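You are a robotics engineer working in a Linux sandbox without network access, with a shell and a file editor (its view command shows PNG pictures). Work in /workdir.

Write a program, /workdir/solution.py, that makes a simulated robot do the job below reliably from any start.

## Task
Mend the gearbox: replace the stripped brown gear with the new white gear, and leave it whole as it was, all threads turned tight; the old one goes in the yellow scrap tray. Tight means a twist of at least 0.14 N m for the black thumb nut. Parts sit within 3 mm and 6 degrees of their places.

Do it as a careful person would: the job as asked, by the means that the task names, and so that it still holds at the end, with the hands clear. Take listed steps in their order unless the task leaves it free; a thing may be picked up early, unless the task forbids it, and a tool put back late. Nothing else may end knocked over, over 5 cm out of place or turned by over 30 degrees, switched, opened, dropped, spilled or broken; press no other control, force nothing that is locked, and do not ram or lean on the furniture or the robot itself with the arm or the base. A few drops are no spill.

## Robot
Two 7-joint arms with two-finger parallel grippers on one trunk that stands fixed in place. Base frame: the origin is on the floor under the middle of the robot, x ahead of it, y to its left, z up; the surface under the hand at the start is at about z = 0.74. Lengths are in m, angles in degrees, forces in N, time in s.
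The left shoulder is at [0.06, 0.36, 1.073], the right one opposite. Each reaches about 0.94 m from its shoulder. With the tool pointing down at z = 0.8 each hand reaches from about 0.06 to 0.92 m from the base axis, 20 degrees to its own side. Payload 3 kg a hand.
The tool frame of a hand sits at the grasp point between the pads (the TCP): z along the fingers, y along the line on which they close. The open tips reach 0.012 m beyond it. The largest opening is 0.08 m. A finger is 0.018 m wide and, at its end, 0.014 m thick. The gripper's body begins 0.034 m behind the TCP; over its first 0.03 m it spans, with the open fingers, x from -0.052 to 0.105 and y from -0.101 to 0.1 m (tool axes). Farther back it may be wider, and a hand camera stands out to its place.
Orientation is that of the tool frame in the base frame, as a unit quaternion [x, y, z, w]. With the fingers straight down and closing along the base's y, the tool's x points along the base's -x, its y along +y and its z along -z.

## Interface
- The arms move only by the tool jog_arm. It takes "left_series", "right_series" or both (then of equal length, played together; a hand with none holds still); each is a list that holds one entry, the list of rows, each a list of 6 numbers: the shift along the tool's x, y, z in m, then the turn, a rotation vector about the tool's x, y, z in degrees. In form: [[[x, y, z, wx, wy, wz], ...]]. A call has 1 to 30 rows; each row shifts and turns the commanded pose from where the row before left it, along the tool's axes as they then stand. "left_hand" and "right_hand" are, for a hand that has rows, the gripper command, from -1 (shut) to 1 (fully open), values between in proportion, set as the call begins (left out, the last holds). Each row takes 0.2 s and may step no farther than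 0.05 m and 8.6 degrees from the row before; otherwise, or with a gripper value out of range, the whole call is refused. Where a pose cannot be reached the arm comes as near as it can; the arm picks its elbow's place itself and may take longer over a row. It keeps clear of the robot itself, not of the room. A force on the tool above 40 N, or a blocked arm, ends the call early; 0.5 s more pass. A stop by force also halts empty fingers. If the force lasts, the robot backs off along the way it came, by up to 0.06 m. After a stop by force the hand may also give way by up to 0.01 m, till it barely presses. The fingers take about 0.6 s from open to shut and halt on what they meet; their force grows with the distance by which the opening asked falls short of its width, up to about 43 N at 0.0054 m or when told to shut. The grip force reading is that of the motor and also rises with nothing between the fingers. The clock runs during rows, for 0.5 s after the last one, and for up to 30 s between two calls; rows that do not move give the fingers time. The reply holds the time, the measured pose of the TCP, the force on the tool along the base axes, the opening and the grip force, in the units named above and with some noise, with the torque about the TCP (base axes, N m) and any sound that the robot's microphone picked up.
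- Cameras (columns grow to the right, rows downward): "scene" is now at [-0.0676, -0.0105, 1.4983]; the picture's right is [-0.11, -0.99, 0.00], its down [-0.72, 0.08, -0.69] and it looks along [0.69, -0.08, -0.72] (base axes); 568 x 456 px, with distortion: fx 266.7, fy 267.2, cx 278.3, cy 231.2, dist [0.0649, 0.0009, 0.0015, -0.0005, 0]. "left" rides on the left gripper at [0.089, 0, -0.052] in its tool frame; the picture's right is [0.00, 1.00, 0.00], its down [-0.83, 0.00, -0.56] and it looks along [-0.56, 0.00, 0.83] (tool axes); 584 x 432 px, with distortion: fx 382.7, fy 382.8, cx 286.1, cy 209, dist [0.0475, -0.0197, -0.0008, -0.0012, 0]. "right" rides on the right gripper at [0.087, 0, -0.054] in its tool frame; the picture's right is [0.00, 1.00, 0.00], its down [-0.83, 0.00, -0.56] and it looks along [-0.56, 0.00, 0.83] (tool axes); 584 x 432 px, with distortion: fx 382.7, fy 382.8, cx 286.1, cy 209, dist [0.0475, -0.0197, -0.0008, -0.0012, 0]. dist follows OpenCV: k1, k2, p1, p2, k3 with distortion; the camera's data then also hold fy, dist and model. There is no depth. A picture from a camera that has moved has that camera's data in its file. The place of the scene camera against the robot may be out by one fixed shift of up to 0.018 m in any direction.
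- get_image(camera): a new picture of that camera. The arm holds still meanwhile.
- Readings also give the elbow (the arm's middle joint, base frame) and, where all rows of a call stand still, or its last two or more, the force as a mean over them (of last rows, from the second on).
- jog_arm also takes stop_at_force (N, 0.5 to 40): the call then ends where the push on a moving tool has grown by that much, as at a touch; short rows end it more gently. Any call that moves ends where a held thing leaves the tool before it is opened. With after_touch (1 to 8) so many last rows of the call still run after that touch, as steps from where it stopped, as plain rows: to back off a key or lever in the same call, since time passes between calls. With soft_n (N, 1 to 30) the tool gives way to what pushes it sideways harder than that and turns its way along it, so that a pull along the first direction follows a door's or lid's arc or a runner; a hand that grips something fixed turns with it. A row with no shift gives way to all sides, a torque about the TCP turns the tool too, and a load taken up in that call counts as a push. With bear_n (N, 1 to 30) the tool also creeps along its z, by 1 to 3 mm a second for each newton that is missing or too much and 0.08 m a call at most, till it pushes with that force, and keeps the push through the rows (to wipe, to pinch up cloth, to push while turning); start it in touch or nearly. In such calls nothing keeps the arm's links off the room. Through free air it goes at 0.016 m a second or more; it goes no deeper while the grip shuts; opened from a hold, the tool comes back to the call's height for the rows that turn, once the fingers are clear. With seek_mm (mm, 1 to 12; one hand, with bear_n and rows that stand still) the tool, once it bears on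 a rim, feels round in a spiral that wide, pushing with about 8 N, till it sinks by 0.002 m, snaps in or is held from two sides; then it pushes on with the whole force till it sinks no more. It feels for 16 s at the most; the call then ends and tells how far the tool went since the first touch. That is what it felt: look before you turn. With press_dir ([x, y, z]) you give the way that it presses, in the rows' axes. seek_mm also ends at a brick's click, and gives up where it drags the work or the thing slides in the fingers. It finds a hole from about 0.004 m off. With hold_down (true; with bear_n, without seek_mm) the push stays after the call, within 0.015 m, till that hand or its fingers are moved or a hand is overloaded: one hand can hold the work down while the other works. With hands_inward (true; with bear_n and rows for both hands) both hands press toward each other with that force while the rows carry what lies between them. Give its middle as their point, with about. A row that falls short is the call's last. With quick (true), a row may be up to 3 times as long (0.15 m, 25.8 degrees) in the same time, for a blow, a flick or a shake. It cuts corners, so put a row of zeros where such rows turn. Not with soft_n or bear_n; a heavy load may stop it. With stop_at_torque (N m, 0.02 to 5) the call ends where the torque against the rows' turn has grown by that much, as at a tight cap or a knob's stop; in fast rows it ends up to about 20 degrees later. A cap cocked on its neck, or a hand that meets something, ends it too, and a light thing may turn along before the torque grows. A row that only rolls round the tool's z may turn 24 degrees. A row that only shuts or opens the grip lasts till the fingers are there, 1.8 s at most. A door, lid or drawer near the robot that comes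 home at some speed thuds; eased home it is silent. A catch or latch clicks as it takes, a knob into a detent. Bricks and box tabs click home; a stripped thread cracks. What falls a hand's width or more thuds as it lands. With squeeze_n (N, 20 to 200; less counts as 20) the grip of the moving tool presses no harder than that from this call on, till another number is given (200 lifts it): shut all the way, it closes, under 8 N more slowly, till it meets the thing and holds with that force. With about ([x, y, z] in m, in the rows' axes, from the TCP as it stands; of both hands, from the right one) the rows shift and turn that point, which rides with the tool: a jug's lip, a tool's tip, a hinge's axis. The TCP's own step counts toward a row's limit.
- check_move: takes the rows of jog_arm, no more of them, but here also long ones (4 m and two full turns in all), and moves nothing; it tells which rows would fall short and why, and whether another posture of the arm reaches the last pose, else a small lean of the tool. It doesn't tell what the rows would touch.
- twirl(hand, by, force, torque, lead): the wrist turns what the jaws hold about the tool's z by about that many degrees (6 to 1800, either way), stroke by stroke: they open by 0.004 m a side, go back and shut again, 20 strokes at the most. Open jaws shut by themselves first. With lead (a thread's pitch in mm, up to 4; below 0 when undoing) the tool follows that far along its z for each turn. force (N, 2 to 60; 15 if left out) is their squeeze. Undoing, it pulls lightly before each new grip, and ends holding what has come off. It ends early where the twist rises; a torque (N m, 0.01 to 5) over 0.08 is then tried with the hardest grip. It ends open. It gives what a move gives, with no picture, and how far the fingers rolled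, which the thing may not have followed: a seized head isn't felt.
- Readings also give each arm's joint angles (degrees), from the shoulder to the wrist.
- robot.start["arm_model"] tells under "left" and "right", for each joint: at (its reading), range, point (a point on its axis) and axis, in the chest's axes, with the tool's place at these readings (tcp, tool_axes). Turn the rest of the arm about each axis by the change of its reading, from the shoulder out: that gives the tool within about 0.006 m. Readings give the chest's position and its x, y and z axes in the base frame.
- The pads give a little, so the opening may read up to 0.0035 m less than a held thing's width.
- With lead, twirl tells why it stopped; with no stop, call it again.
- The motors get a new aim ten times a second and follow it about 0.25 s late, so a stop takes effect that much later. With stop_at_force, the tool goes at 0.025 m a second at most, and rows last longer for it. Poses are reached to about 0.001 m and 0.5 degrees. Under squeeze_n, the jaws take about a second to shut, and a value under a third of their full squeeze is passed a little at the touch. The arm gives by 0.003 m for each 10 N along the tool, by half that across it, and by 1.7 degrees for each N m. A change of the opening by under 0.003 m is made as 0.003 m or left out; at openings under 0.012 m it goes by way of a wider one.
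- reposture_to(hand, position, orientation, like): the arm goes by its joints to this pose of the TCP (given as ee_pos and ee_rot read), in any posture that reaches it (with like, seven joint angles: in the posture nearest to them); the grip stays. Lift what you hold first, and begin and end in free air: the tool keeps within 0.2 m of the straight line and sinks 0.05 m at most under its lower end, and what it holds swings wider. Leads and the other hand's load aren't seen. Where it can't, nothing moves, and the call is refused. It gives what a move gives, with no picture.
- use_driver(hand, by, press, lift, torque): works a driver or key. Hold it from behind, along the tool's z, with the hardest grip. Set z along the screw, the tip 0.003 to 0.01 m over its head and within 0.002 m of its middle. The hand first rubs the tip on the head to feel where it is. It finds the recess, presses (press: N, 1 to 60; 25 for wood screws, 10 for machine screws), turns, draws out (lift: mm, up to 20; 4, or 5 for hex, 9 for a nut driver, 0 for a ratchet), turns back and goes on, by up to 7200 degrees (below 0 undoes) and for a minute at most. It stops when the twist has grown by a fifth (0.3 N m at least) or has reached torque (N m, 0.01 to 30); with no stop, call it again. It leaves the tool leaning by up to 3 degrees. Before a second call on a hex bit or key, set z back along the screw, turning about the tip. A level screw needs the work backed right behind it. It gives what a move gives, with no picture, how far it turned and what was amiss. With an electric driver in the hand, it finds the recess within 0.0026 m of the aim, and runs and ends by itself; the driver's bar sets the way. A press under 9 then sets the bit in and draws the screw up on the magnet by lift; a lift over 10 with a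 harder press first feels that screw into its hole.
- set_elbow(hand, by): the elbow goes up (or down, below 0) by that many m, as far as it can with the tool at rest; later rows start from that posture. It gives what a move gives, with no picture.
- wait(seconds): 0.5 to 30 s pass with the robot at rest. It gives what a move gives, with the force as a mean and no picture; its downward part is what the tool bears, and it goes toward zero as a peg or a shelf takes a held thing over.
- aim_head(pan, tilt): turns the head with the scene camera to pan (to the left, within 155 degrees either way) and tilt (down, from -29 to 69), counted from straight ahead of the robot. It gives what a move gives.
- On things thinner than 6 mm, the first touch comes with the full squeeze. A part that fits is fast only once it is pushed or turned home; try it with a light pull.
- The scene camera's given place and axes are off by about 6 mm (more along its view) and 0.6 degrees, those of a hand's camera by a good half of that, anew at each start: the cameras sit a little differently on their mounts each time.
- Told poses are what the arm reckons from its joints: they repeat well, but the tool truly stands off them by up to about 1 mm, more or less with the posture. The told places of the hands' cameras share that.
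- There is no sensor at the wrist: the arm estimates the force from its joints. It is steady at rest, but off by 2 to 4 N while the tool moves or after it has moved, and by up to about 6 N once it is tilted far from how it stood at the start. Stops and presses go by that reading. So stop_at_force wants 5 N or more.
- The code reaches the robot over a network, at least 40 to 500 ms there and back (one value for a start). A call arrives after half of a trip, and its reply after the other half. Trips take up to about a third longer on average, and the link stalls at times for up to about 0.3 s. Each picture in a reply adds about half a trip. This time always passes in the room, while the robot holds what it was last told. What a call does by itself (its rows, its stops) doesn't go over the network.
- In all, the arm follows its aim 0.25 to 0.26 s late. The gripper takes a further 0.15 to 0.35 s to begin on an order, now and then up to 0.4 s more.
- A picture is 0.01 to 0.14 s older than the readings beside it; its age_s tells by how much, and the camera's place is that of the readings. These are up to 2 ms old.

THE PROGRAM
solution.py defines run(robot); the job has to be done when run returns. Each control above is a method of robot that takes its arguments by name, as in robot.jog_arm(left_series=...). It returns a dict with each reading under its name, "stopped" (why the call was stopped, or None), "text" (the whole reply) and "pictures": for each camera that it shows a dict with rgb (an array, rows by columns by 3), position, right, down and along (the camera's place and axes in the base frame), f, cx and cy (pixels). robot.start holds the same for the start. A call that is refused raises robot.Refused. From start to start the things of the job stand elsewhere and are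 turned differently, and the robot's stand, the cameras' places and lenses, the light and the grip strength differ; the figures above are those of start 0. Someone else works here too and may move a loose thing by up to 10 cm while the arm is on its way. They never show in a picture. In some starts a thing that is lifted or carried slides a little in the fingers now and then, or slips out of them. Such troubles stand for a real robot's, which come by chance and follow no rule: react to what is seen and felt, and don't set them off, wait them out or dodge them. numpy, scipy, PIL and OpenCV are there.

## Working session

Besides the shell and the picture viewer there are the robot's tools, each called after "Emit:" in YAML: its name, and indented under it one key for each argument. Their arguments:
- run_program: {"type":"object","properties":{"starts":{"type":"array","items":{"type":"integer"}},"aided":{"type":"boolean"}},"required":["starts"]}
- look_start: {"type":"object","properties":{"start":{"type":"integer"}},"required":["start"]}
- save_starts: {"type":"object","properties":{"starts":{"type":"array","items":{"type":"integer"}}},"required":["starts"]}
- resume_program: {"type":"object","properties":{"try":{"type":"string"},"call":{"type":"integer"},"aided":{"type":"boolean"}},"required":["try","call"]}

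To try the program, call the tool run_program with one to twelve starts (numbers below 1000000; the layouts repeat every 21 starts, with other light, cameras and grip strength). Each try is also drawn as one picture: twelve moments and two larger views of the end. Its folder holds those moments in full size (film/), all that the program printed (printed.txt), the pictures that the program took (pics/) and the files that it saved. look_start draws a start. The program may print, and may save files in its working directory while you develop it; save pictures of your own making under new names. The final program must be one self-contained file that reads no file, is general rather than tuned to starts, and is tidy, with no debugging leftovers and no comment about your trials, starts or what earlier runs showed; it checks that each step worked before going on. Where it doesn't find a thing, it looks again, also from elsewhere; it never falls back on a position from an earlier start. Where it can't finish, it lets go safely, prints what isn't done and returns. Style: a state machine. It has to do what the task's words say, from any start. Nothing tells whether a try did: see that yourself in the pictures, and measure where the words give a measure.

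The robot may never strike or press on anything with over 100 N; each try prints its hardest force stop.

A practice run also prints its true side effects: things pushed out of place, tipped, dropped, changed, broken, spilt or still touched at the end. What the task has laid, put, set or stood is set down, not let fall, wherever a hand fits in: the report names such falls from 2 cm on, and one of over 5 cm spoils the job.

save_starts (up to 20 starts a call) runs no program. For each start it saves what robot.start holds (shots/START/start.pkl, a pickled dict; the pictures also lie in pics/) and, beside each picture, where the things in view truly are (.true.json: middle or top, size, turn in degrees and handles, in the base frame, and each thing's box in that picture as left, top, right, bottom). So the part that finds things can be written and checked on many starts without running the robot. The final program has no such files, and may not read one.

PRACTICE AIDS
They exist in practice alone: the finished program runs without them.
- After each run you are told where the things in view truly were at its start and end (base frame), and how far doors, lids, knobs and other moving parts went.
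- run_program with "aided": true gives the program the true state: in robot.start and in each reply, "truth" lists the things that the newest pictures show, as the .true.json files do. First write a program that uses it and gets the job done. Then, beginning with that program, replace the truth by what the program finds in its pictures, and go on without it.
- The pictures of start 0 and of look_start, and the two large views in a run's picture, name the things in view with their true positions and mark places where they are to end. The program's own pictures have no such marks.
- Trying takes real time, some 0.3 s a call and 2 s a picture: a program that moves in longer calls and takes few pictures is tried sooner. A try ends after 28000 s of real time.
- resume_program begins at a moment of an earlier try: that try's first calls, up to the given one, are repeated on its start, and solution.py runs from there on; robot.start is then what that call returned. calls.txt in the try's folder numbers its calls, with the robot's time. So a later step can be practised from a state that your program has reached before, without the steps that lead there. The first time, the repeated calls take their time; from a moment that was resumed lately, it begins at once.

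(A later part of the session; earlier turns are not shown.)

```bash
cd /workdir && cat src/5_job.py
```

```text
# ---------------------------------------------------------------------------- the moves of the job

FARTHEST = 0.9          # what lies farther from a shoulder is no part of the job
CARRY = 70 * MM         # how high fingertips and loads stay over the table on their way
NUT_PITCH = 1.0         # mm
NUT_TORQUE = 0.3        # N m; the twist to ask for, well over that which counts as tight
NUT_TIGHT = 0.2         # N m; the least twist to put up with if the fingers slip before that
SEATED = 1.8 * MM       # a nut that looks to be this near to the cover bears on it
STATIONS = [shift(x, y, 1.02) @ turn(z=yaw) @ DOWN @ turn(y=lean) for x, lean, yaw, ys in (
    (0.55, 0, 0, (0.12, -0.12, 0.4, -0.4)), (0.68, 20, 0, (0.15, -0.15)), (0.6, 0, 50, (-0.2,)), (0.6, 0, -50, (0.2,)))
    for y in ys]


def hover(tool):
    """The pose over a grip from which the camera sees the part."""
    return raised(tool, max(45 * MM, TABLE + CARRY + FINGER_LENGTH - tool[2, 3]))


def twist_reached(stop):
    """The twist at which a twirl has ended, by its own account; 0 if it has met none."""
    slipped = re.search(r"at about ([\d.]+) N m", stop)
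    return float(slipped.group(1)) if slipped else NUT_TORQUE * ("torque asked for" in stop)


class Worker:
    """Looks for things, takes them and puts them down, with one hand at a time."""

    def __init__(self, robot):
        self.bench = Bench()
        self.hands = [Hand(robot, side) for side in ("left", "right")]
        self.hand = self.hands[0]
        self.first_views = [View(robot.start["pictures"][hand.side], hand) for hand in self.hands]

    def engage(self, hand):
        """Make way for a hand."""
        for other in self.hands:
            if other is not hand and apart(other.pose, other.rest) > 0.02:
                other.travel(other.rest)
        self.hand = hand
        return hand

    def nearest_hand(self, pose):
        return min(self.hands, key=lambda hand: hand.span(pose) - 0.05 * (hand is self.hand))

    # ------------------------------------------------------------------------ looking

    def look(self, *names):
        """Take a picture and bring the bench up to date; return whether all the named things show."""
        view, load = self.hand.look(), self.hand.load
        shown = {load: load and self.bench.see_load(view), "gearbox": self.bench.see_gearbox(view)}
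        shown.update({name: self.bench.see(view, name) for name in names if name not in shown})
        self.bench.map_table(view)
        return all(shown[name] for name in names)

    def look_at(self, name, pose):
        """Go to where a thing may be and look for it from near."""
        hand = self.engage(self.nearest_hand(pose))
        distance = 0.14 if name in ("tray", "cover") else 0.11
        tool = shift(*pose[:2, 3], TABLE + distance) @ turn(z=hand.bearing(pose)) @ DOWN
        hand.travel(hand.within_reach(tool), 0.08)
        return self.look(name)

    def overviews(self, near=None):
        """Wide views: first those of the start, or one from over a given place, then from all stations."""
        if near is None:
            yield from self.first_views
            stations = STATIONS
        else:
            over = shift(near[0, 3] - 0.04, near[1, 3], 0.98) @ DOWN
            stations = [over] + sorted(STATIONS, key=lambda station: apart(station, over))
        for station in stations:
            hand = self.engage(self.nearest_hand(station))
            hand.travel(hand.within_reach(station), 0.08)
            yield hand.look()

    def views_round(self, hand, middle, distance):
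        """Pictures of a place from three sides."""
        for yaw, lean in ((0, 22), (-60, 0), (60, 0)):
            tool = middle @ turn(z=hand.bearing(middle) + yaw) @ DOWN @ turn(y=-lean) @ shift(z=-distance)
            self.engage(hand).travel(hand.within_reach(tool), 0.08)
            yield hand.look()

    def likely_places(self, name):
        """Where a thing may be: first where it was last, then wherever the overviews show its colours."""
        last, tried = self.bench.scene.get(name), []
        if last is not None:
            yield last
        for least in (0.7, 0.3):
            for view in self.overviews(last):
                for guess in self.bench.guesses(view, name, least):
                    in_range = self.nearest_hand(guess).span(guess) < FARTHEST
                    if in_range and sum(apart(guess, other) < 0.03 for other in tried) < 2:
                        tried.append(guess)
                        yield guess

    def identify(self, name, place):
        """Whether a thing is at about that place, upright or not."""
        seen = self.look_at(name, place)
        if name in PARTS and (name == "nut" or not seen):       # a nut on its head looks much like an upright one
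            place = self.bench.scene[name] if seen else place
            views = list(self.views_round(self.hand, shift(*place[:2, 3], TABLE + 0.02), 0.11))
            seen |= self.bench.see_fallen(views, name, place)
        return seen

    def find(self, name):
        """Search the table for a loose thing, and stand it up if it has fallen over."""
        for _ in range(6):
            if not any(self.identify(name, place) for place in self.likely_places(name)):
                raise Setback(f"the {name} is nowhere to be seen")
            if not self.bench.is_askew(name):
                return
            self.stand_up(name)
        raise Setback(f"the {name} does not stay upright")

    def find_gearbox(self):
        for view in self.overviews():
            for guess in self.bench.guesses(view, "gearbox"):
                trial = Bench()
                trial.place_gearbox(guess)
                outline = measure(view, trial.scene, trial.gearbox_parts(), [9, 9, 6, 1, 1, 5],
                                  lattice(*level_moves(14, 1.4)), np.arange(-12, 12.1, 1.5))
                if outline and len(outline.points) > 250 and outline.quality > 0.5:
                    self.bench.place_gearbox(upright(outline.pose, TABLE))
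                    return
        raise Setback("the gearbox is nowhere to be seen")

    def calibrate(self, hand):
        """Look at the gearbox from three sides to learn how the hand's camera sits."""
        hand.mount, outlines = np.eye(4), []
        for view in self.views_round(hand, shift(*apply(self.bench.scene["gearbox"], [0, 7 * MM, 35 * MM])), 0.09):
            box = self.bench.scene["gearbox"]
            outline = measure(view, self.bench.scene, self.bench.gearbox_parts(), [5, 5, 5, 1, 1, 2],
                              lattice(*level_moves(15, 1), (box[:3, 3] - view.eye, 9, 3)), [0] if outlines else [-1.5, 0, 1.5])
            if outline is None or outline.quality < 0.55:
                raise Setback(f"the {hand.side} camera does not show the gearbox clearly")
            if not outlines:
                self.bench.place_gearbox(upright(outline.pose, TABLE))
            outlines.append(outline)
        hand.gearbox = calibrate(hand, outlines, outlines[0].pose)
        for outline in outlines:
            if not self.bench.see_gearbox(outline.view):
                raise Setback(f"the views of the {hand.side} camera do not agree")
            self.bench.map_table(outline.view)

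    # ------------------------------------------------------------------------ taking

    def choose(self, name, target=None, leans=LEANS):
        """The cost, the hand and the grip of the best way to take a part for a target."""
        options = []
        for hand in self.hands:
            cost, grip = self.bench.best_grip(hand, name, target, ("tray",) if name == "brown gear" else (), leans)
            options.append((cost + (hand is not self.hand), hand, grip))
        return min(options, key=lambda option: option[0])

    def reach_for(self, name, target=None, leans=LEANS):
        """Look at a part from just above and bring the open fingers round it; False if no hand can."""
        if self.bench.is_askew(name):
            self.find(name)
        for _ in range(4):
            cost, hand, grip = self.choose(name, target, leans)
            if cost >= UNFIT:
                return False
            planned = self.bench.scene[name] @ grip
            self.engage(hand).travel(hover(planned), PARTS[name].opening)
            if not self.look(name):
                self.find(name)
                continue
            part = self.bench.scene[name]
            spin = wrap(heading(planned) - heading(part @ grip))
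            tool = part @ turn(z=spin if SHAPES[name].is_round else 0) @ grip
            if apart(tool, planned) < 5 * MM and abs(wrap(heading(tool) - heading(planned))) < 5:
                hand.feel((raised(tool, 22 * MM), GUARDED), (tool, GUARDED))
                if distance(hand.pose, tool) > 1.5 * MM:
                    hand.feel((tool, CREEP))
                if distance(hand.pose, tool) > 2.5 * MM:
                    raise Setback(f"the fingers do not get round the {name}")
                return True
        raise Setback(f"the {name} does not stay where it is seen")

    def note_load(self, name):
        self.hand.load, self.hand.hold = name, inverse(self.hand.pose) @ self.bench.scene[name]
        self.bench.place(name, self.bench.scene[name], held=True)

    def lift(self, height=CARRY):
        """Raise the load straight up; let go of it if it is caught."""
        hand = self.hand
        top = at_height(hand.load, hand.pose @ hand.hold, height) @ inverse(hand.hold)
        for _ in range(2):
            if hand.feel((top, GUARDED), force=12):
                return
        if distance(hand.pose, top) > 10 * MM:
            raise Setback(f"the {self.release()} is caught")

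    def grasp(self, name, tolerance):
        self.hand.set_fingers(0.0)
        if abs(self.hand.opening - PARTS[name].width) > tolerance:
            self.hand.set_fingers(PARTS[name].opening)
            raise Setback(f"the fingers have not closed on the {name}")
        self.note_load(name)
        self.lift()

    def take(self, name, target=None, leans=LEANS):
        """Take a part in a grip that suits the target; if no hand has one, move the part nearer first."""
        if self.hand.load == name:
            return
        if not self.reach_for(name, target, leans):
            if target is None:
                raise Setback(f"no hand can take the {name}")
            self.take(name)
            self.park(min(self.hands, key=lambda hand: hand.span(target)))
            if not self.reach_for(name, target, leans):
                raise Setback(f"no hand can bring the {name} to its place")
        self.grasp(name, 1.5 * MM)

    def stand_up(self, name):
        """Take a fallen part and set it down on bare table, turned upright as far as the hand can lean."""
        options = [(cost, hand, tool) for hand in self.hands for cost, tool in self.bench.righting_grips(hand, name)]
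        if not options:
            raise Setback(f"no hand can take the fallen {name}")
        _, hand, tool = min(options, key=lambda option: option[0])
        near = tool @ shift(z=-15 * MM)
        self.engage(hand).travel(hover(near), PARTS[name].opening)
        hand.feel((near, GUARDED), (tool, GUARDED))
        if distance(hand.pose, tool) > 4 * MM:
            raise Setback(f"the fingers do not get round the fallen {name}")
        self.grasp(name, 3.5 * MM)
        target = self.bench.free_spot(hand)
        if target is None:
            raise Setback(f"there is no free place for the {name}")
        self.carry(target)
        if not self.lower(target, 12 * MM, 10 * MM):
            raise Setback(f"the {name} cannot be stood on the table")
        self.release()

    # ------------------------------------------------------------------------ putting down

    def carry(self, target, height=CARRY):
        self.hand.travel(at_height(self.hand.load, target, height) @ inverse(self.hand.hold))

    def lower(self, target, slow_from, tolerance):
        """Lower the load on to the target till it rests; return whether it got there."""
        hand = self.hand
        tool = target @ inverse(hand.hold)
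        above, before = hand.pose[2, 3] - tool[2, 3], np.inf
        while above < before - 1.5 * MM:
            legs = [(raised(tool, slow_from), GUARDED)] if above > slow_from else []
            hand.feel(*legs, (raised(tool, -4 * MM), CREEP), force=7)
            above, before = hand.pose[2, 3] - tool[2, 3], above
            if above < tolerance:
                return True
        return False

    def release(self):
        """Open the fingers and go up; return the name of what they held."""
        hand = self.hand
        name, hand.load = hand.load, None
        self.bench.place(name, hand.pose @ hand.hold)
        hand.set_fingers(PARTS[name].opening)
        hand.travel(hover(hand.pose))
        return name

    def release_and_check(self):
        name = self.release()
        if not self.look(name):
            self.find(name)

    def park(self, receiver=None):
        """Stand the load on a bare part of the table, within reach of the receiver too."""
        hand = self.hand
        for _ in range(4):
            target = self.bench.free_spot(hand, receiver)
            if target is None:
                raise Setback(f"there is no free place for the {hand.load}")
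            self.carry(target)
            self.look()
            if self.bench.room(hand.load, target, [(0, 0)])[0] > 10 * MM:
                if self.lower(target, 8 * MM, 4 * MM):
                    self.release_and_check()
                    return
                self.lift()
        raise Setback(f"the {hand.load} cannot be stood on the table")

    def put_in_tray(self):
        hand = self.hand
        for _ in range(4):
            tray = self.bench.scene["tray"]
            cost, target = self.bench.best_pose(hand, hand.load, upright(tray, TABLE + TRAY_FLOOR), hand.hold, ("tray",))
            if cost >= UNFIT:
                raise Setback("the tray is out of reach")
            self.carry(target)
            if not self.look("tray"):
                raise Setback("the tray is not where it was")
            if apart(tray, self.bench.scene["tray"]) < 6 * MM:
                if self.lower(target, 8 * MM, 4 * MM):
                    self.release_and_check()
                    return
                self.lift()
        raise Setback(f"the {hand.load} cannot be laid in the tray")

    def put_on_pin(self):
        """Line the load up over its shaft or stud and lower it till it rests."""
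        hand, name, part = self.hand, self.hand.load, PARTS[self.hand.load]
        cost, target = self.bench.best_pose(hand, name, self.bench.seat(name), hand.hold)
        if cost >= UNFIT:
            raise Setback(f"the {name} cannot be fitted from this grip")
        place = inverse(self.bench.scene["gearbox"]) @ target
        self.carry(target)
        self.look()
        for _ in range(4):
            self.carry(self.bench.scene["gearbox"] @ place, part.pin + 5 * MM)
            if not self.look(name):
                raise Setback(f"the {name} cannot be lined up by sight")
            target = raised(self.bench.scene["gearbox"] @ place, part.home - SEATS[name][2, 3])
            if self.lower(target, part.pin - part.home + 2 * MM, 2 * MM):
                return
            self.lift(part.pin + 10 * MM)
        raise Setback(f"the {name} does not go home")

    def recover(self):
        """Get the hand empty and up, and find again what it has lost."""
        hand = self.hand
        if hand.has_lost_load():
            name, hand.load = hand.load, None
            fallen = hand.pose @ hand.hold
            over_seat = apart(fallen, self.bench.seat(name)) < 3 * MM
            self.bench.place(name, upright(fallen, TABLE + PARTS[name].home * over_seat))
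            hand.travel(hover(hand.pose))
            self.find(name)
        elif hand.load:
            self.lift()
            self.park()
        elif hand.pose[2, 3] < TABLE + CARRY:
            hand.travel(hover(hand.pose))


# ---------------------------------------------------------------------------- the state machine

class State(Enum):
    SURVEY = "find the gearbox, the white gear and the tray"
    UNDO_NUT = "undo the thumb nut"
    PARK_NUT = "lay the thumb nut aside"
    PARK_COVER = "take the cover off"
    PARK_GREEN = "take the green gear out"
    SCRAP_BROWN = "put the brown gear in the tray"
    FIT_WHITE = "fit the white gear"
    FIT_GREEN = "fit the green gear"
    FIT_COVER = "put the cover on"
    FIT_NUT = "start the thumb nut on its stud"
    TIGHTEN = "tighten the thumb nut"
    INSPECT = "check the finished work"
    DONE = "done"


ATTEMPTS = 6        # how often a state may be entered


class Job(Worker):
    """Each state has a method of its name, which does that step and returns the next state."""

    def survey(self):
        if any(hand.gearbox is None for hand in self.hands):
            self.bench = Bench()
            self.find_gearbox()
            box = self.bench.scene["gearbox"]
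            for hand in sorted(self.hands, key=lambda hand: -hand.span(box)):
                self.calibrate(hand)
            for view in self.first_views:
                self.bench.map_table(view)
        self.find("white gear")
        self.find("tray")
        return State.UNDO_NUT

    def twirl_nut(self, **options):
        """Set the fingers round the nut on its stud and turn it for a while; return why that stopped."""
        if not self.reach_for("nut", leans=(0,)):
            raise Setback("no hand can turn the nut")
        if "nut" not in self.bench.fitted:
            raise Setback("the nut is not on its stud")
        return self.hand.twirl(**options)

    def unscrew(self):
        for _ in range(6):
            if "nut" not in self.bench.fitted:
                return
            if "come off" in self.twirl_nut(by=-1800, lead=-NUT_PITCH, force=30):
                self.bench.scene["nut"] = self.hand.pose @ inverse(grip_on("nut", 0, 0))
                self.note_load("nut")
                self.lift()
        raise Setback("the nut does not come off")

    def undo_nut(self):
        self.unscrew()
        return State.PARK_NUT

    def clear_away(self, name):
        if self.hand.load == name or self.bench.on_gearbox(name):
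            self.take(name)
            self.park()

    def park_nut(self):
        if "nut" in self.bench.fitted:
            return State.UNDO_NUT
        self.clear_away("nut")
        return State.PARK_COVER

    def park_cover(self):
        self.clear_away("cover")
        return State.PARK_GREEN

    def park_green(self):
        self.clear_away("green gear")
        return State.SCRAP_BROWN

    def scrap_brown(self):
        self.find("tray")
        if not self.bench.in_tray("brown gear"):
            self.take("brown gear", upright(self.bench.scene["tray"], TABLE + TRAY_FLOOR))
            self.put_in_tray()
        return State.FIT_WHITE if self.bench.in_tray("brown gear") else State.SCRAP_BROWN

    def fit(self, name):
        if name not in self.bench.fitted:
            self.take(name, self.bench.seat(name))
            self.put_on_pin()
            self.release_and_check()
        if name not in self.bench.fitted:
            raise Setback(f"the {name} does not sit in its place")

    def fit_white(self):
        self.fit("white gear")
        return State.FIT_GREEN

    def fit_green(self):
        self.fit("green gear")
        return State.FIT_COVER

    def fit_cover(self):
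        self.fit("cover")
        return State.FIT_NUT

    def fit_nut(self):
        if "nut" not in self.bench.fitted:
            self.take("nut", self.bench.seat("nut"), leans=(0,))
            self.put_on_pin()
            self.hand.load = None
            self.bench.place("nut", self.hand.pose @ self.hand.hold)
            self.hand.twirl(by=720, lead=NUT_PITCH, force=25, torque=NUT_TORQUE)
        return State.TIGHTEN

    def tighten(self):
        gap = np.inf
        for _ in range(6):
            if "nut" not in self.bench.fitted:
                return State.FIT_NUT
            twist = twist_reached(self.twirl_nut(by=1800, lead=NUT_PITCH, force=25, torque=NUT_TORQUE))
            self.hand.travel(hover(self.hand.pose))
            if not self.look("nut"):
                raise Setback("the nut does not show on its stud")
            before, gap = gap, self.bench.scene["nut"][2, 3] - self.bench.seat("nut")[2, 3]
            if twist >= NUT_TIGHT and gap < SEATED:
                return State.INSPECT
            if twist >= NUT_TIGHT or before - gap < 1 * MM and gap >= SEATED:
                self.unscrew()      # it has jammed or has missed its thread, and is started afresh
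            elif before < SEATED:
                self.twirl_nut(by=-120, lead=-NUT_PITCH, force=40)      # only a rising twist can be felt
        raise Setback("the nut does not come tight on the cover")

    def inspect(self):
        self.find("tray")
        if not (self.look("brown gear") and self.bench.in_tray("brown gear")):
            self.find("brown gear")
        return State.DONE if self.bench.in_tray("brown gear") else State.SCRAP_BROWN

    def withdraw(self):
        """Set down what is still held, right where it is if need be, and take both hands away."""
        hand = self.hand
        if hand.load and not hand.has_lost_load():
            self.lower(at_height(hand.load, hand.pose @ hand.hold, 0.0), 8 * MM, 2.5 * MM)
            self.release()
        hand.load = None
        self.engage(hand).travel(hand.rest)


def run(robot):
    job, state, entered, upset = Job(robot), State.SURVEY, Counter(), False
    while state is not State.DONE and entered[state] < ATTEMPTS:
        entered[state] += 1
        try:
            if upset:
                job.recover()
            state, upset = getattr(job, state.name.lower())(), False
        except (Setback, robot.Refused) as setback:
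            print(f"While trying to {state.value}: {setback}.")
            upset = True
    for ending in [job.recover] * upset + [job.withdraw]:
        try:
            ending()
        except (Setback, robot.Refused) as setback:
            print(f"While clearing up: {setback}.")
    undone = [step.value for step in list(State)[list(State).index(state):-1]]
    print("Not done: " + "; ".join(undone) + "." if undone else "The gearbox is mended.")
```

```bash
cd /workdir && cat dev/wrap.py dev/off.py dev/t32.py dev/t34.py dev/cases.py dev/drop.sh dev/x9.py dev/mkres.py dev/sumlog.sh
```

```text
# ======== dev logging ========
import pickle as _pk, time as _time, sys as _sys, traceback as _tb
np.set_printoptions(suppress=True, linewidth=220, precision=2)
_L=open('log.txt','w'); _S={'t':0.0,'n':0,'call':0,'truth':{},'job':None,'state':''}
_KEY={'green gear':'large green gear','white gear':'new white gear','brown gear':'stripped brown gear','cover':'clear gearbox cover','nut':'black thumb nut','tray':'yellow scrap tray'}
def _log(*a): _L.write(f"{_S['t']:6.1f} #{_S['call']:<3d} "+' '.join(str(x) for x in a)+'\n'); _L.flush()
def _vec(T): return np.r_[T[:3,3]*1000,rotation_vector(T)]
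def _p(T): return f'({T[0,3]*1000:.1f} {T[1,3]*1000:.1f} {(T[2,3]-TABLE)*1000:.1f} h{heading(T):.1f} t{min(tilt(T),180-tilt(T)):.1f})'
def _t(n):
    t=_S['truth'].get(_KEY.get(n))
    return '' if t is None else f"TRUE({t['centre'][0]*1000:.0f} {t['centre'][1]*1000:.0f} {(t['foot_top_z'][0]-TABLE)*1000:.0f} y{t['yaw']:.0f} t{t['tilt']})"
class _R:
    def __init__(s,r): s._r=r; s.start=r.start; s.Refused=r.Refused
    def __getattr__(s,k):
        f=getattr(s._r,k)
        def g(**kw):
            r=f(**kw); _S['call']+=1; _S['t']=r.get('time_s',_S['t']); _S['last']=r
            if k=='get_image': _S['truth']={t['name']:t for t in r.get('truth') or []}; return r
            side=kw.get('hand') or ('left' if 'left_series' in kw else 'right')
            extra=[l for l in r['text'].split('\n') if not l.startswith(('left_','right_','chest','head','time_s','stops so','stopped','truth','left joints','right joints'))]
            o={a:(len(b[0]) if a.endswith('series') else round(b,2) if isinstance(b,float) else b) for a,b in kw.items()}
            p=r[side+'_ee_pos']
            _log('   ',k,' '.join(f'{a}={b}' for a,b in o.items()),f"-> {p[0]*1000:.1f} {p[1]*1000:.1f} {(p[2]-TABLE)*1000:.1f} w={r[side+'_width']*1000:.1f} f={r[side+'_wrist_force']} j7={r[side+'_joint angles'][6]}",('STOP '+r['stopped'][:95]) if r['stopped'] else '',str(extra)[:260] if extra else '')
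            return r
        return g
def _trace(cls,name,show=None):
    f=getattr(cls,name)
    def g(self,*a,**k):
        t0=_time.process_time(); r=f(self,*a,**k)
        if show: show(self,r,_time.process_time()-t0,*a,**k)
        return r
    setattr(cls,name,g)
def _look(h,v,dt):
    _S['n']+=1; j=_S['job']
    ok,png=cv2.imencode('.png',v.rgb.astype(np.uint8))
    _pk.dump(dict(png=png,focal=v.focal,centre=v.centre,dist=v.distortion,told=v.told,opening=v.opening,side=h.side,mount=h.mount,camera_place=h.camera_place,gearbox=h.gearbox,load=h.load,hold=h.hold,scene=dict(j.bench.scene),fitted=list(j.bench.fitted),truth=_S['truth'],state=_S['state'],t=_S['t']),open(f"v{_S['n']:03d}.pkl",'wb'))
    _log(f"  LOOK v{_S['n']:03d}",h.side,_p(v.tool),'load',h.load)
_trace(Hand,'look',_look)
_measure=measure
def measure(view,scene,names,*a,**k):
    o=_measure(view,scene,names,*a,**k)
    if o is not None and o.quality>0.4: _log('      measure',names[0],len(o.points),f'q={o.quality:.2f}',_p(o.pose),'from',_p(scene[names[0]]),_t(names[0]))
    return o
_trace(Bench,'see',lambda b,r,dt,v,n:_log('    see',n,r,b.fitted,f'{dt:.1f}s'))
_trace(Bench,'see_load',lambda b,r,dt,v:_log('    see_load',r,_vec(inverse(DOWN)@v.hand.hold)[:3],f'tilt {180-tilt(v.hand.hold):.1f}',f'{dt:.1f}s'))
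_trace(Bench,'free_spot',lambda b,r,dt,*a:_log('  free_spot',None if r is None else _p(r),f'{dt:.1f}s'))
_trace(Worker,'choose',lambda w,r,dt,n,*a,**k:_log('  choose',n,f'{r[0]:.1f}',r[1].side,None if r[2] is None else _p(w.bench.scene[n]@r[2]),f'{dt:.1f}s'))
_trace(Worker,'calibrate',lambda w,r,dt,h:_log('  calibrated',h.side,_vec(h.mount),_p(h.gearbox),f'{dt:.1f}s'))
_trace(Worker,'lower',lambda w,r,dt,t,*a:_log('  lower',r,'off',(w.hand.pose@w.hand.hold-t)[:3,3]*1000))
def _state(name):
    f=getattr(Job,name)
    def g(self):
        _S['state']=name; _S['job']=self; _log('STATE',name)
        _pk.dump(dict(bench=self.bench.__dict__,hand=self.hand.side,hands=[{k:v for k,v in h.__dict__.items() if k!='robot'} for h in self.hands]),open(f"s_{_S['call']:03d}_{name}.pkl",'wb'))
        try: return f(self)
        except Exception as e: _log('!!! EXC',repr(e)); raise
    setattr(Job,name,g)
for _n in [s.name.lower() for s in State][:-1]+['recover','withdraw']: _state(_n)
_run=run
def run(robot):
    try: _run(_R(robot))
    except Exception: _log(_tb.format_exc()); raise
    print('t',_S['t'])
_trace(Worker,'stand_up',lambda w,r,dt,n:_log('  STOOD UP',n,f'{dt:.1f}s'))
"""offline helpers"""
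import glob,pickle,json,time,sys,types
_log=print; _p=lambda T:''; _t=lambda n:''
src=''.join(open(f).read() for f in sorted(glob.glob('/workdir/src/[0-9]*.py')))
exec(compile(src,'src','exec'))
np.set_printoptions(suppress=True,linewidth=200,precision=2)
def fake(side='left'): return types.SimpleNamespace(mount=np.eye(4),side=side,pose=np.eye(4),opening=0.08)
def place(s,side):
    d=pickle.load(open(f'/workdir/shots/{s}/start.pkl','rb')); T=shift(*d[side+'_ee_pos']); T[:3,:3]=Rotation.from_quat(d[side+'_ee_rot']).as_matrix()
    return inverse(T)@told_pose(d['pictures'][side])
def load(f,h):
    if not hasattr(h,'camera_place'): h.camera_place=place(int(f.split('_start')[1].split('/')[0]),h.side)
    d=pickle.load(open(f,'rb')); h.pose=shift(*d['p']); h.pose[:3,:3]=d['R']; h.opening=d['w']
    v=View(d['P'],h); v.truth={t['name']:t for t in d.get('truth') or []}; v.name=f; return v
def start_view(s,side,h=None):
    h=h or fake(side); d=pickle.load(open(f'/workdir/shots/{s}/start.pkl','rb'))
    h.pose=shift(*d[side+'_ee_pos']); h.pose[:3,:3]=Rotation.from_quat(d[side+'_ee_rot']).as_matrix(); h.opening=d[side+'_width']
    h.camera_place=place(s,side); v=View(d['pictures'][side],h); v.name=f'{s}{side}'; return v
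def start_truth(s):
    T={}
    for f in glob.glob(f'/workdir/shots/{s}/pics/*.true.json'):
        for t in json.load(open(f))['things']: T[t['name']]=t
    return T
def closed(box,names=('green gear','brown gear','cover','nut')): return {'gearbox':box,**{n:box@SEATS[n] for n in names}}
def vec(T): return np.r_[T[:3,3]*1000,rotation_vector(T)]
def draw(v,outs,k=2):
    img=cv2.resize(v.rgb[...,::-1],None,fx=k,fy=k,interpolation=cv2.INTER_CUBIC); img=(255*(img.clip(0,255)/255.)**0.7).astype(np.uint8)
    for o in outs:
        if o is None: continue
        uv=o.project(o.pose)[0]; ok=(o.weights>0.1)&(abs(o.misses(o.pose))<0.8)
        for u,g in zip(uv,ok): cv2.circle(img,tuple(np.round(((u+0.5)*k-0.5)*8).astype(int)),8,(0,0,255) if g else (255,0,0),-1,cv2.LINE_AA,3)
    return img
KEY={'green gear':'large green gear','white gear':'new white gear','brown gear':'stripped brown gear','cover':'clear gearbox cover','nut':'black thumb nut','tray':'yellow scrap tray'}
def logged(f):
    """a view saved by wrap.py, with its bench"""
    d=pickle.load(open(f,'rb'))
    h=types.SimpleNamespace(**{k:d[k] for k in ('side','mount','camera_place','gearbox','load','hold','opening')})
    P=dict(rgb=cv2.imdecode(d['png'],1),f=d['focal'][0],fy=d['focal'][1],cx=d['centre'][0],cy=d['centre'][1],dist=d['dist'],position=d['told'][:3,3],right=d['told'][:3,0],down=d['told'][:3,1],along=d['told'][:3,2])
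    v=View(P,h); h.pose=v.tool; v.truth=d['truth']; v.name=f; v.state=d['state']; v.t=d['t']
    b=Bench(); b.scene=d['scene']; b.fitted=d['fitted']
    if h.load: b.scene[h.load]=v.tool@h.hold
    v.bench=b; return v
def crop(v,o,k=4,w=420,h=420):
    c=(o.project(o.pose)[0].mean(0)*k).astype(int); im=cv2.copyMakeBorder(draw(v,[o],k),600,600,600,600,0)
    return im[max(0,c[1]+600-h//2):c[1]+600+h//2,max(0,c[0]+600-w//2):c[0]+600+w//2]
def sheet(tiles,n,out='/workdir/tmp/a.png'):
    tiles=[cv2.resize(t,tiles[0].shape[1::-1]) for t in tiles]; tiles=tiles+[tiles[0]*0]*(-len(tiles)%n)
    cv2.imwrite(out,np.vstack([np.hstack(tiles[i:i+n]) for i in range(0,len(tiles),n)]))
exec(open('/workdir/dev/off.py').read())
SW={'nut':180,'cover':50,'green gear':90,'white gear':180,'brown gear':180}
def case(run,ns,name):
    vs=[logged(f'/workdir/runs/{run}/v{n:03d}.pkl') for n in ns]; b=vs[0].bench
    if ns[0]==4:
        later=[logged(f'/workdir/runs/{run}/v{n:03d}.pkl') for n in range(7,40) if __import__('os').path.exists(f'/workdir/runs/{run}/v{n:03d}.pkl')]
        h=[l.hand for l in later if l.hand.side==vs[0].hand.side][0]; b.place_gearbox(h.gearbox)
        for v in vs: v.hand.mount=h.mount
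    t=[v.truth[KEY[name]] for v in vs if KEY[name] in v.truth][0]
    guess=shift(t['centre'][0]+0.012,t['centre'][1]-0.015,TABLE)@turn(z=heading(b.scene[name]))
    t0=time.time(); print(run,ns,name,end=' '); p=fit_silhouettes(vs,name,b.without(name,'tray'),guess,SW[name])
    if p is None: print('none'); return []
    c=SHAPES[name].corners; m=apply(p,(c.min(0)+c.max(0))/2)
    print('    err',(m-t['centre'])*1000,'tilt',round(tilt(p)),t['tilt'],f'{time.time()-t0:.1f}s')
    tiles=[]
    for v in vs:
        k=2; img=draw(v,[],k); e=v.evidence(SHAPES[name].patches[0][0].replace('black','dark'),b.without(name))
        cs=cv2.findContours(cv2.resize((e>0).astype(np.uint8),None,fx=k,fy=k),cv2.RETR_LIST,cv2.CHAIN_APPROX_NONE)[0]; cv2.drawContours(img,cs,-1,(255,0,0),1)
        for s in SHAPES[name].bodies: cv2.polylines(img,[cv2.convexHull((v.pixels(apply(p,s.corners))*k+0.5).astype(np.int32))],True,(0,0,255),1)
        u=np.clip(v.pixels(m)*k,0,[1168,864]).astype(int); im=cv2.copyMakeBorder(img,300,300,300,300,0); r=170 if name!='cover' else 280
        tiles.append(cv2.resize(im[u[1]+300-r:u[1]+300+r,u[0]+300-r:u[0]+300+r],(300,300)))
    return tiles
from cases import cases
if __name__=='__main__':
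    T=[]
    for a in eval(sys.argv[1]): T+=case(*a)
    sheet(T,9 if len(T)>24 else 6)
exec(open('/workdir/dev/t32.py').read().split("if __name__")[0])
_log=lambda *a:None
C=cases('026_start300')+[('023_start300',(15,16,17),'nut'),('024_start300',(18,19,20),'nut')]
C=C[::1]
col=View.colour
for thr in eval(sys.argv[1]):
    COLOURS['dark']=((-9,thr),(-0.3,0.2),(-0.3,0.4))
    View.colour=lambda v,n: np.maximum(col(v,'black'),col(v,'dark')) if n=='dark' else col(v,n)
    out=[]
    for run,ns,name in C:
        vs=[logged(f'/workdir/runs/{run}/v{n:03d}.pkl') for n in ns]; b=vs[0].bench
        t=[v.truth[KEY[name]] for v in vs if KEY[name] in v.truth][0]
        guess=shift(t['centre'][0]+0.012,t['centre'][1]-0.015,TABLE)
        p=fit_silhouettes(vs,name,b.without(name,'tray'),guess,180)
        out.append(f"{t['tilt']}:{'-' if p is None else round(tilt(p))}")
    print(thr,' '.join(out),flush=True)
"""cases of see_fallen in a run: (run, views, name)"""
import re,sys
def cases(run):
    out=[]; looks=[]; name=None
    for l in open(f'/workdir/runs/{run}/log.txt'):
        m=re.search(r'LOOK v(\d+)',l)
        if m: looks.append(int(m.group(1)))
        m=re.search(r'  see (.*) (True|False)',l)
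        if m: name=m.group(1)
        if 'votes' in l: out.append((run,tuple(looks[-3:]),name))
    return out
#!/bin/bash
# drop.sh state.pkl "[(name,mode),...]"
cd /workdir; (echo "PLAN=$2"; cat dev/x9.py) > tmp/x9p.py; python dev/mkres.py $1 tmp/x9p.py
def _run(robot):
    import time
    job=restore(robot); seed=int(time.time())%100000; rng=np.random.default_rng(seed); print('seed',seed)
    for name,mode in PLAN:
        try:
            job.take(name); h=job.hand
            target=job.bench.free_spot(h)
            if mode=='box':
                p=apply(job.bench.scene['gearbox'],[rng.uniform(-.035,.035),rng.uniform(-.06,.075),0]); target=shift(*(p-target[:3,3])*[1,1,0])@target
            job.carry(target)
            a=rng.uniform(0,6.28); d=np.array([np.cos(a),np.sin(a),0]); here=h.pose.copy()
            h.travel(shift(*(-0.03*d))@here)
            h.load=None; h.jog(h.rows([(shift(*(0.01*d))@here,0.01)]),PARTS[name].width+0.006)
            h.load=name; h.opening=0; n=_S['n']; t0=_S['t']; _log('DROP',name,mode)
            for attempt in range(3):
                try:
                    job.recover()
                    if attempt: job.find(name)
                    break
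                except Setback as e: print('   ',e)
            else: print('GAVE UP',name,mode,'v',n+1); return
            print(name,mode,'v',n+1,'->',_p(job.bench.scene[name]),_t(name),name in job.bench.fitted,f"{_S['t']-t0:.0f}s")
            if name in job.bench.fitted: job.take(name); job.park()
        except Setback as e: print('SETBACK',name,e); job.recover()
"""mkres.py state.pkl experiment.py : solution.py for resume_program"""
import sys,zlib,base64,subprocess
blob=base64.b64encode(zlib.compress(open(sys.argv[1],'rb').read())).decode()
open('/workdir/tmp/_state.py','w').write(f'''
import zlib as _z, base64 as _b
def restore(robot):
    d=_pk.loads(_z.decompress(_b.b64decode("{blob}")))
    job=Job.__new__(Job); job.bench=Bench(); job.bench.__dict__.update(d['bench']); job.hands=[]
    for h in d['hands']:
        hand=Hand.__new__(Hand); hand.__dict__.update(h); hand.robot=robot; job.hands.append(hand)
    job.hand=[h for h in job.hands if h.side==d['hand']][0]; job.first_views=[]; _S['job']=job
    return job
''')
subprocess.run(['/workdir/mk.sh','dev/wrap.py','tmp/_state.py',sys.argv[2]])
#!/bin/bash
for d in "$@"; do echo "== $d"; grep -E "twirl hand=[a-z]* by=[0-9]|lower False|EXC|see_load False|see .* False|reach" $d/log.txt | sed -e 's/ lead=1.0 force=25//' -e "s/'stops.*//" | cut -c1-210; done
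```

```bash
cd /workdir/dev && time python t32.py "cases('026_start300')+[('023_start300',(15,16,17),'nut'),('024_start300',(18,19,20),'nut')]" 2>&1 | cut -c1-200
```

```text
026_start300 (3, 4, 5) nut       votes 0.89 inside 0.97 outside -0.79  
    err [-2.28 -1.07  3.37] tilt 155 0 3.8s
026_start300 (8, 9, 10) nut       votes 0.92 inside 0.97 outside -0.90  
    err [-1.21  0.72  3.62] tilt 153 0 3.6s
026_start300 (12, 13, 14) nut       votes 0.91 inside 0.96 outside -0.87  
    err [ 0.24 -0.68 -1.07] tilt 50 47 3.5s
026_start300 (16, 17, 18) nut       votes 0.92 inside 0.99 outside -0.89  
    err [ 0.18 -0.29 -0.31] tilt 179 180 3.4s
026_start300 (20, 21, 22) nut       votes 0.90 inside 0.89 outside -0.91  
    err [-0.17 -1.09 -1.52] tilt 64 90 3.1s
026_start300 (24, 25, 26) nut       votes 0.87 inside 0.93 outside -0.76  
    err [-3.62 -0.54  2.9 ] tilt 145 48 3.4s
026_start300 (28, 29, 30) nut       votes 0.91 inside 0.96 outside -0.94  
    err [-0.33 -0.16 -0.9 ] tilt 87 90 3.4s
026_start300 (32, 33, 34) nut       votes 0.92 inside 0.97 outside -0.90  
    err [-0.96  0.5   3.56] tilt 154 0 3.4s
026_start300 (36, 37, 38) nut       votes 0.91 inside 0.98 outside -0.86  
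    err [ 0.69 -0.48 -1.12] tilt 52 47 3.3s
026_start300 (40, 41, 42) nut       votes 0.92 inside 0.94 outside -0.96  
    err [-0.2  -0.17 -0.65] tilt 84 90 3.4s
026_start300 (44, 45, 46) nut       votes 0.92 inside 0.96 outside -0.88  
    err [-0.87 -0.03  3.72] tilt 154 0 2.9s
026_start300 (48, 49, 50) nut       votes 0.92 inside 0.96 outside -0.88  
    err [-1.41  0.02  3.36] tilt 156 0 2.8s
026_start300 (52, 53, 54) nut       votes 0.92 inside 0.96 outside -0.90  
    err [-0.85 -0.4   3.29] tilt 157 0 2.8s
026_start300 (56, 57, 58) nut       votes 0.92 inside 0.96 outside -0.90  
    err [-1.86  0.47  3.44] tilt 155 0 2.8s
026_start300 (60, 61, 62) nut       votes 0.91 inside 0.97 outside -0.87  
    err [-0.58 -0.36  3.02] tilt 158 0 2.8s
023_start300 (15, 16, 17) nut       votes 0.93 inside 0.98 outside -0.99  
    err [ 0.46 -0.04  0.13] tilt 177 180 3.9s
024_start300 (18, 19, 20) nut       votes 0.92 inside 0.98 outside -0.91  
    err [-0.04  0.73 -0.05] tilt 179 180 3.8s
real	0m58.793s
user	0m57.851s
sys	0m0.740s
```

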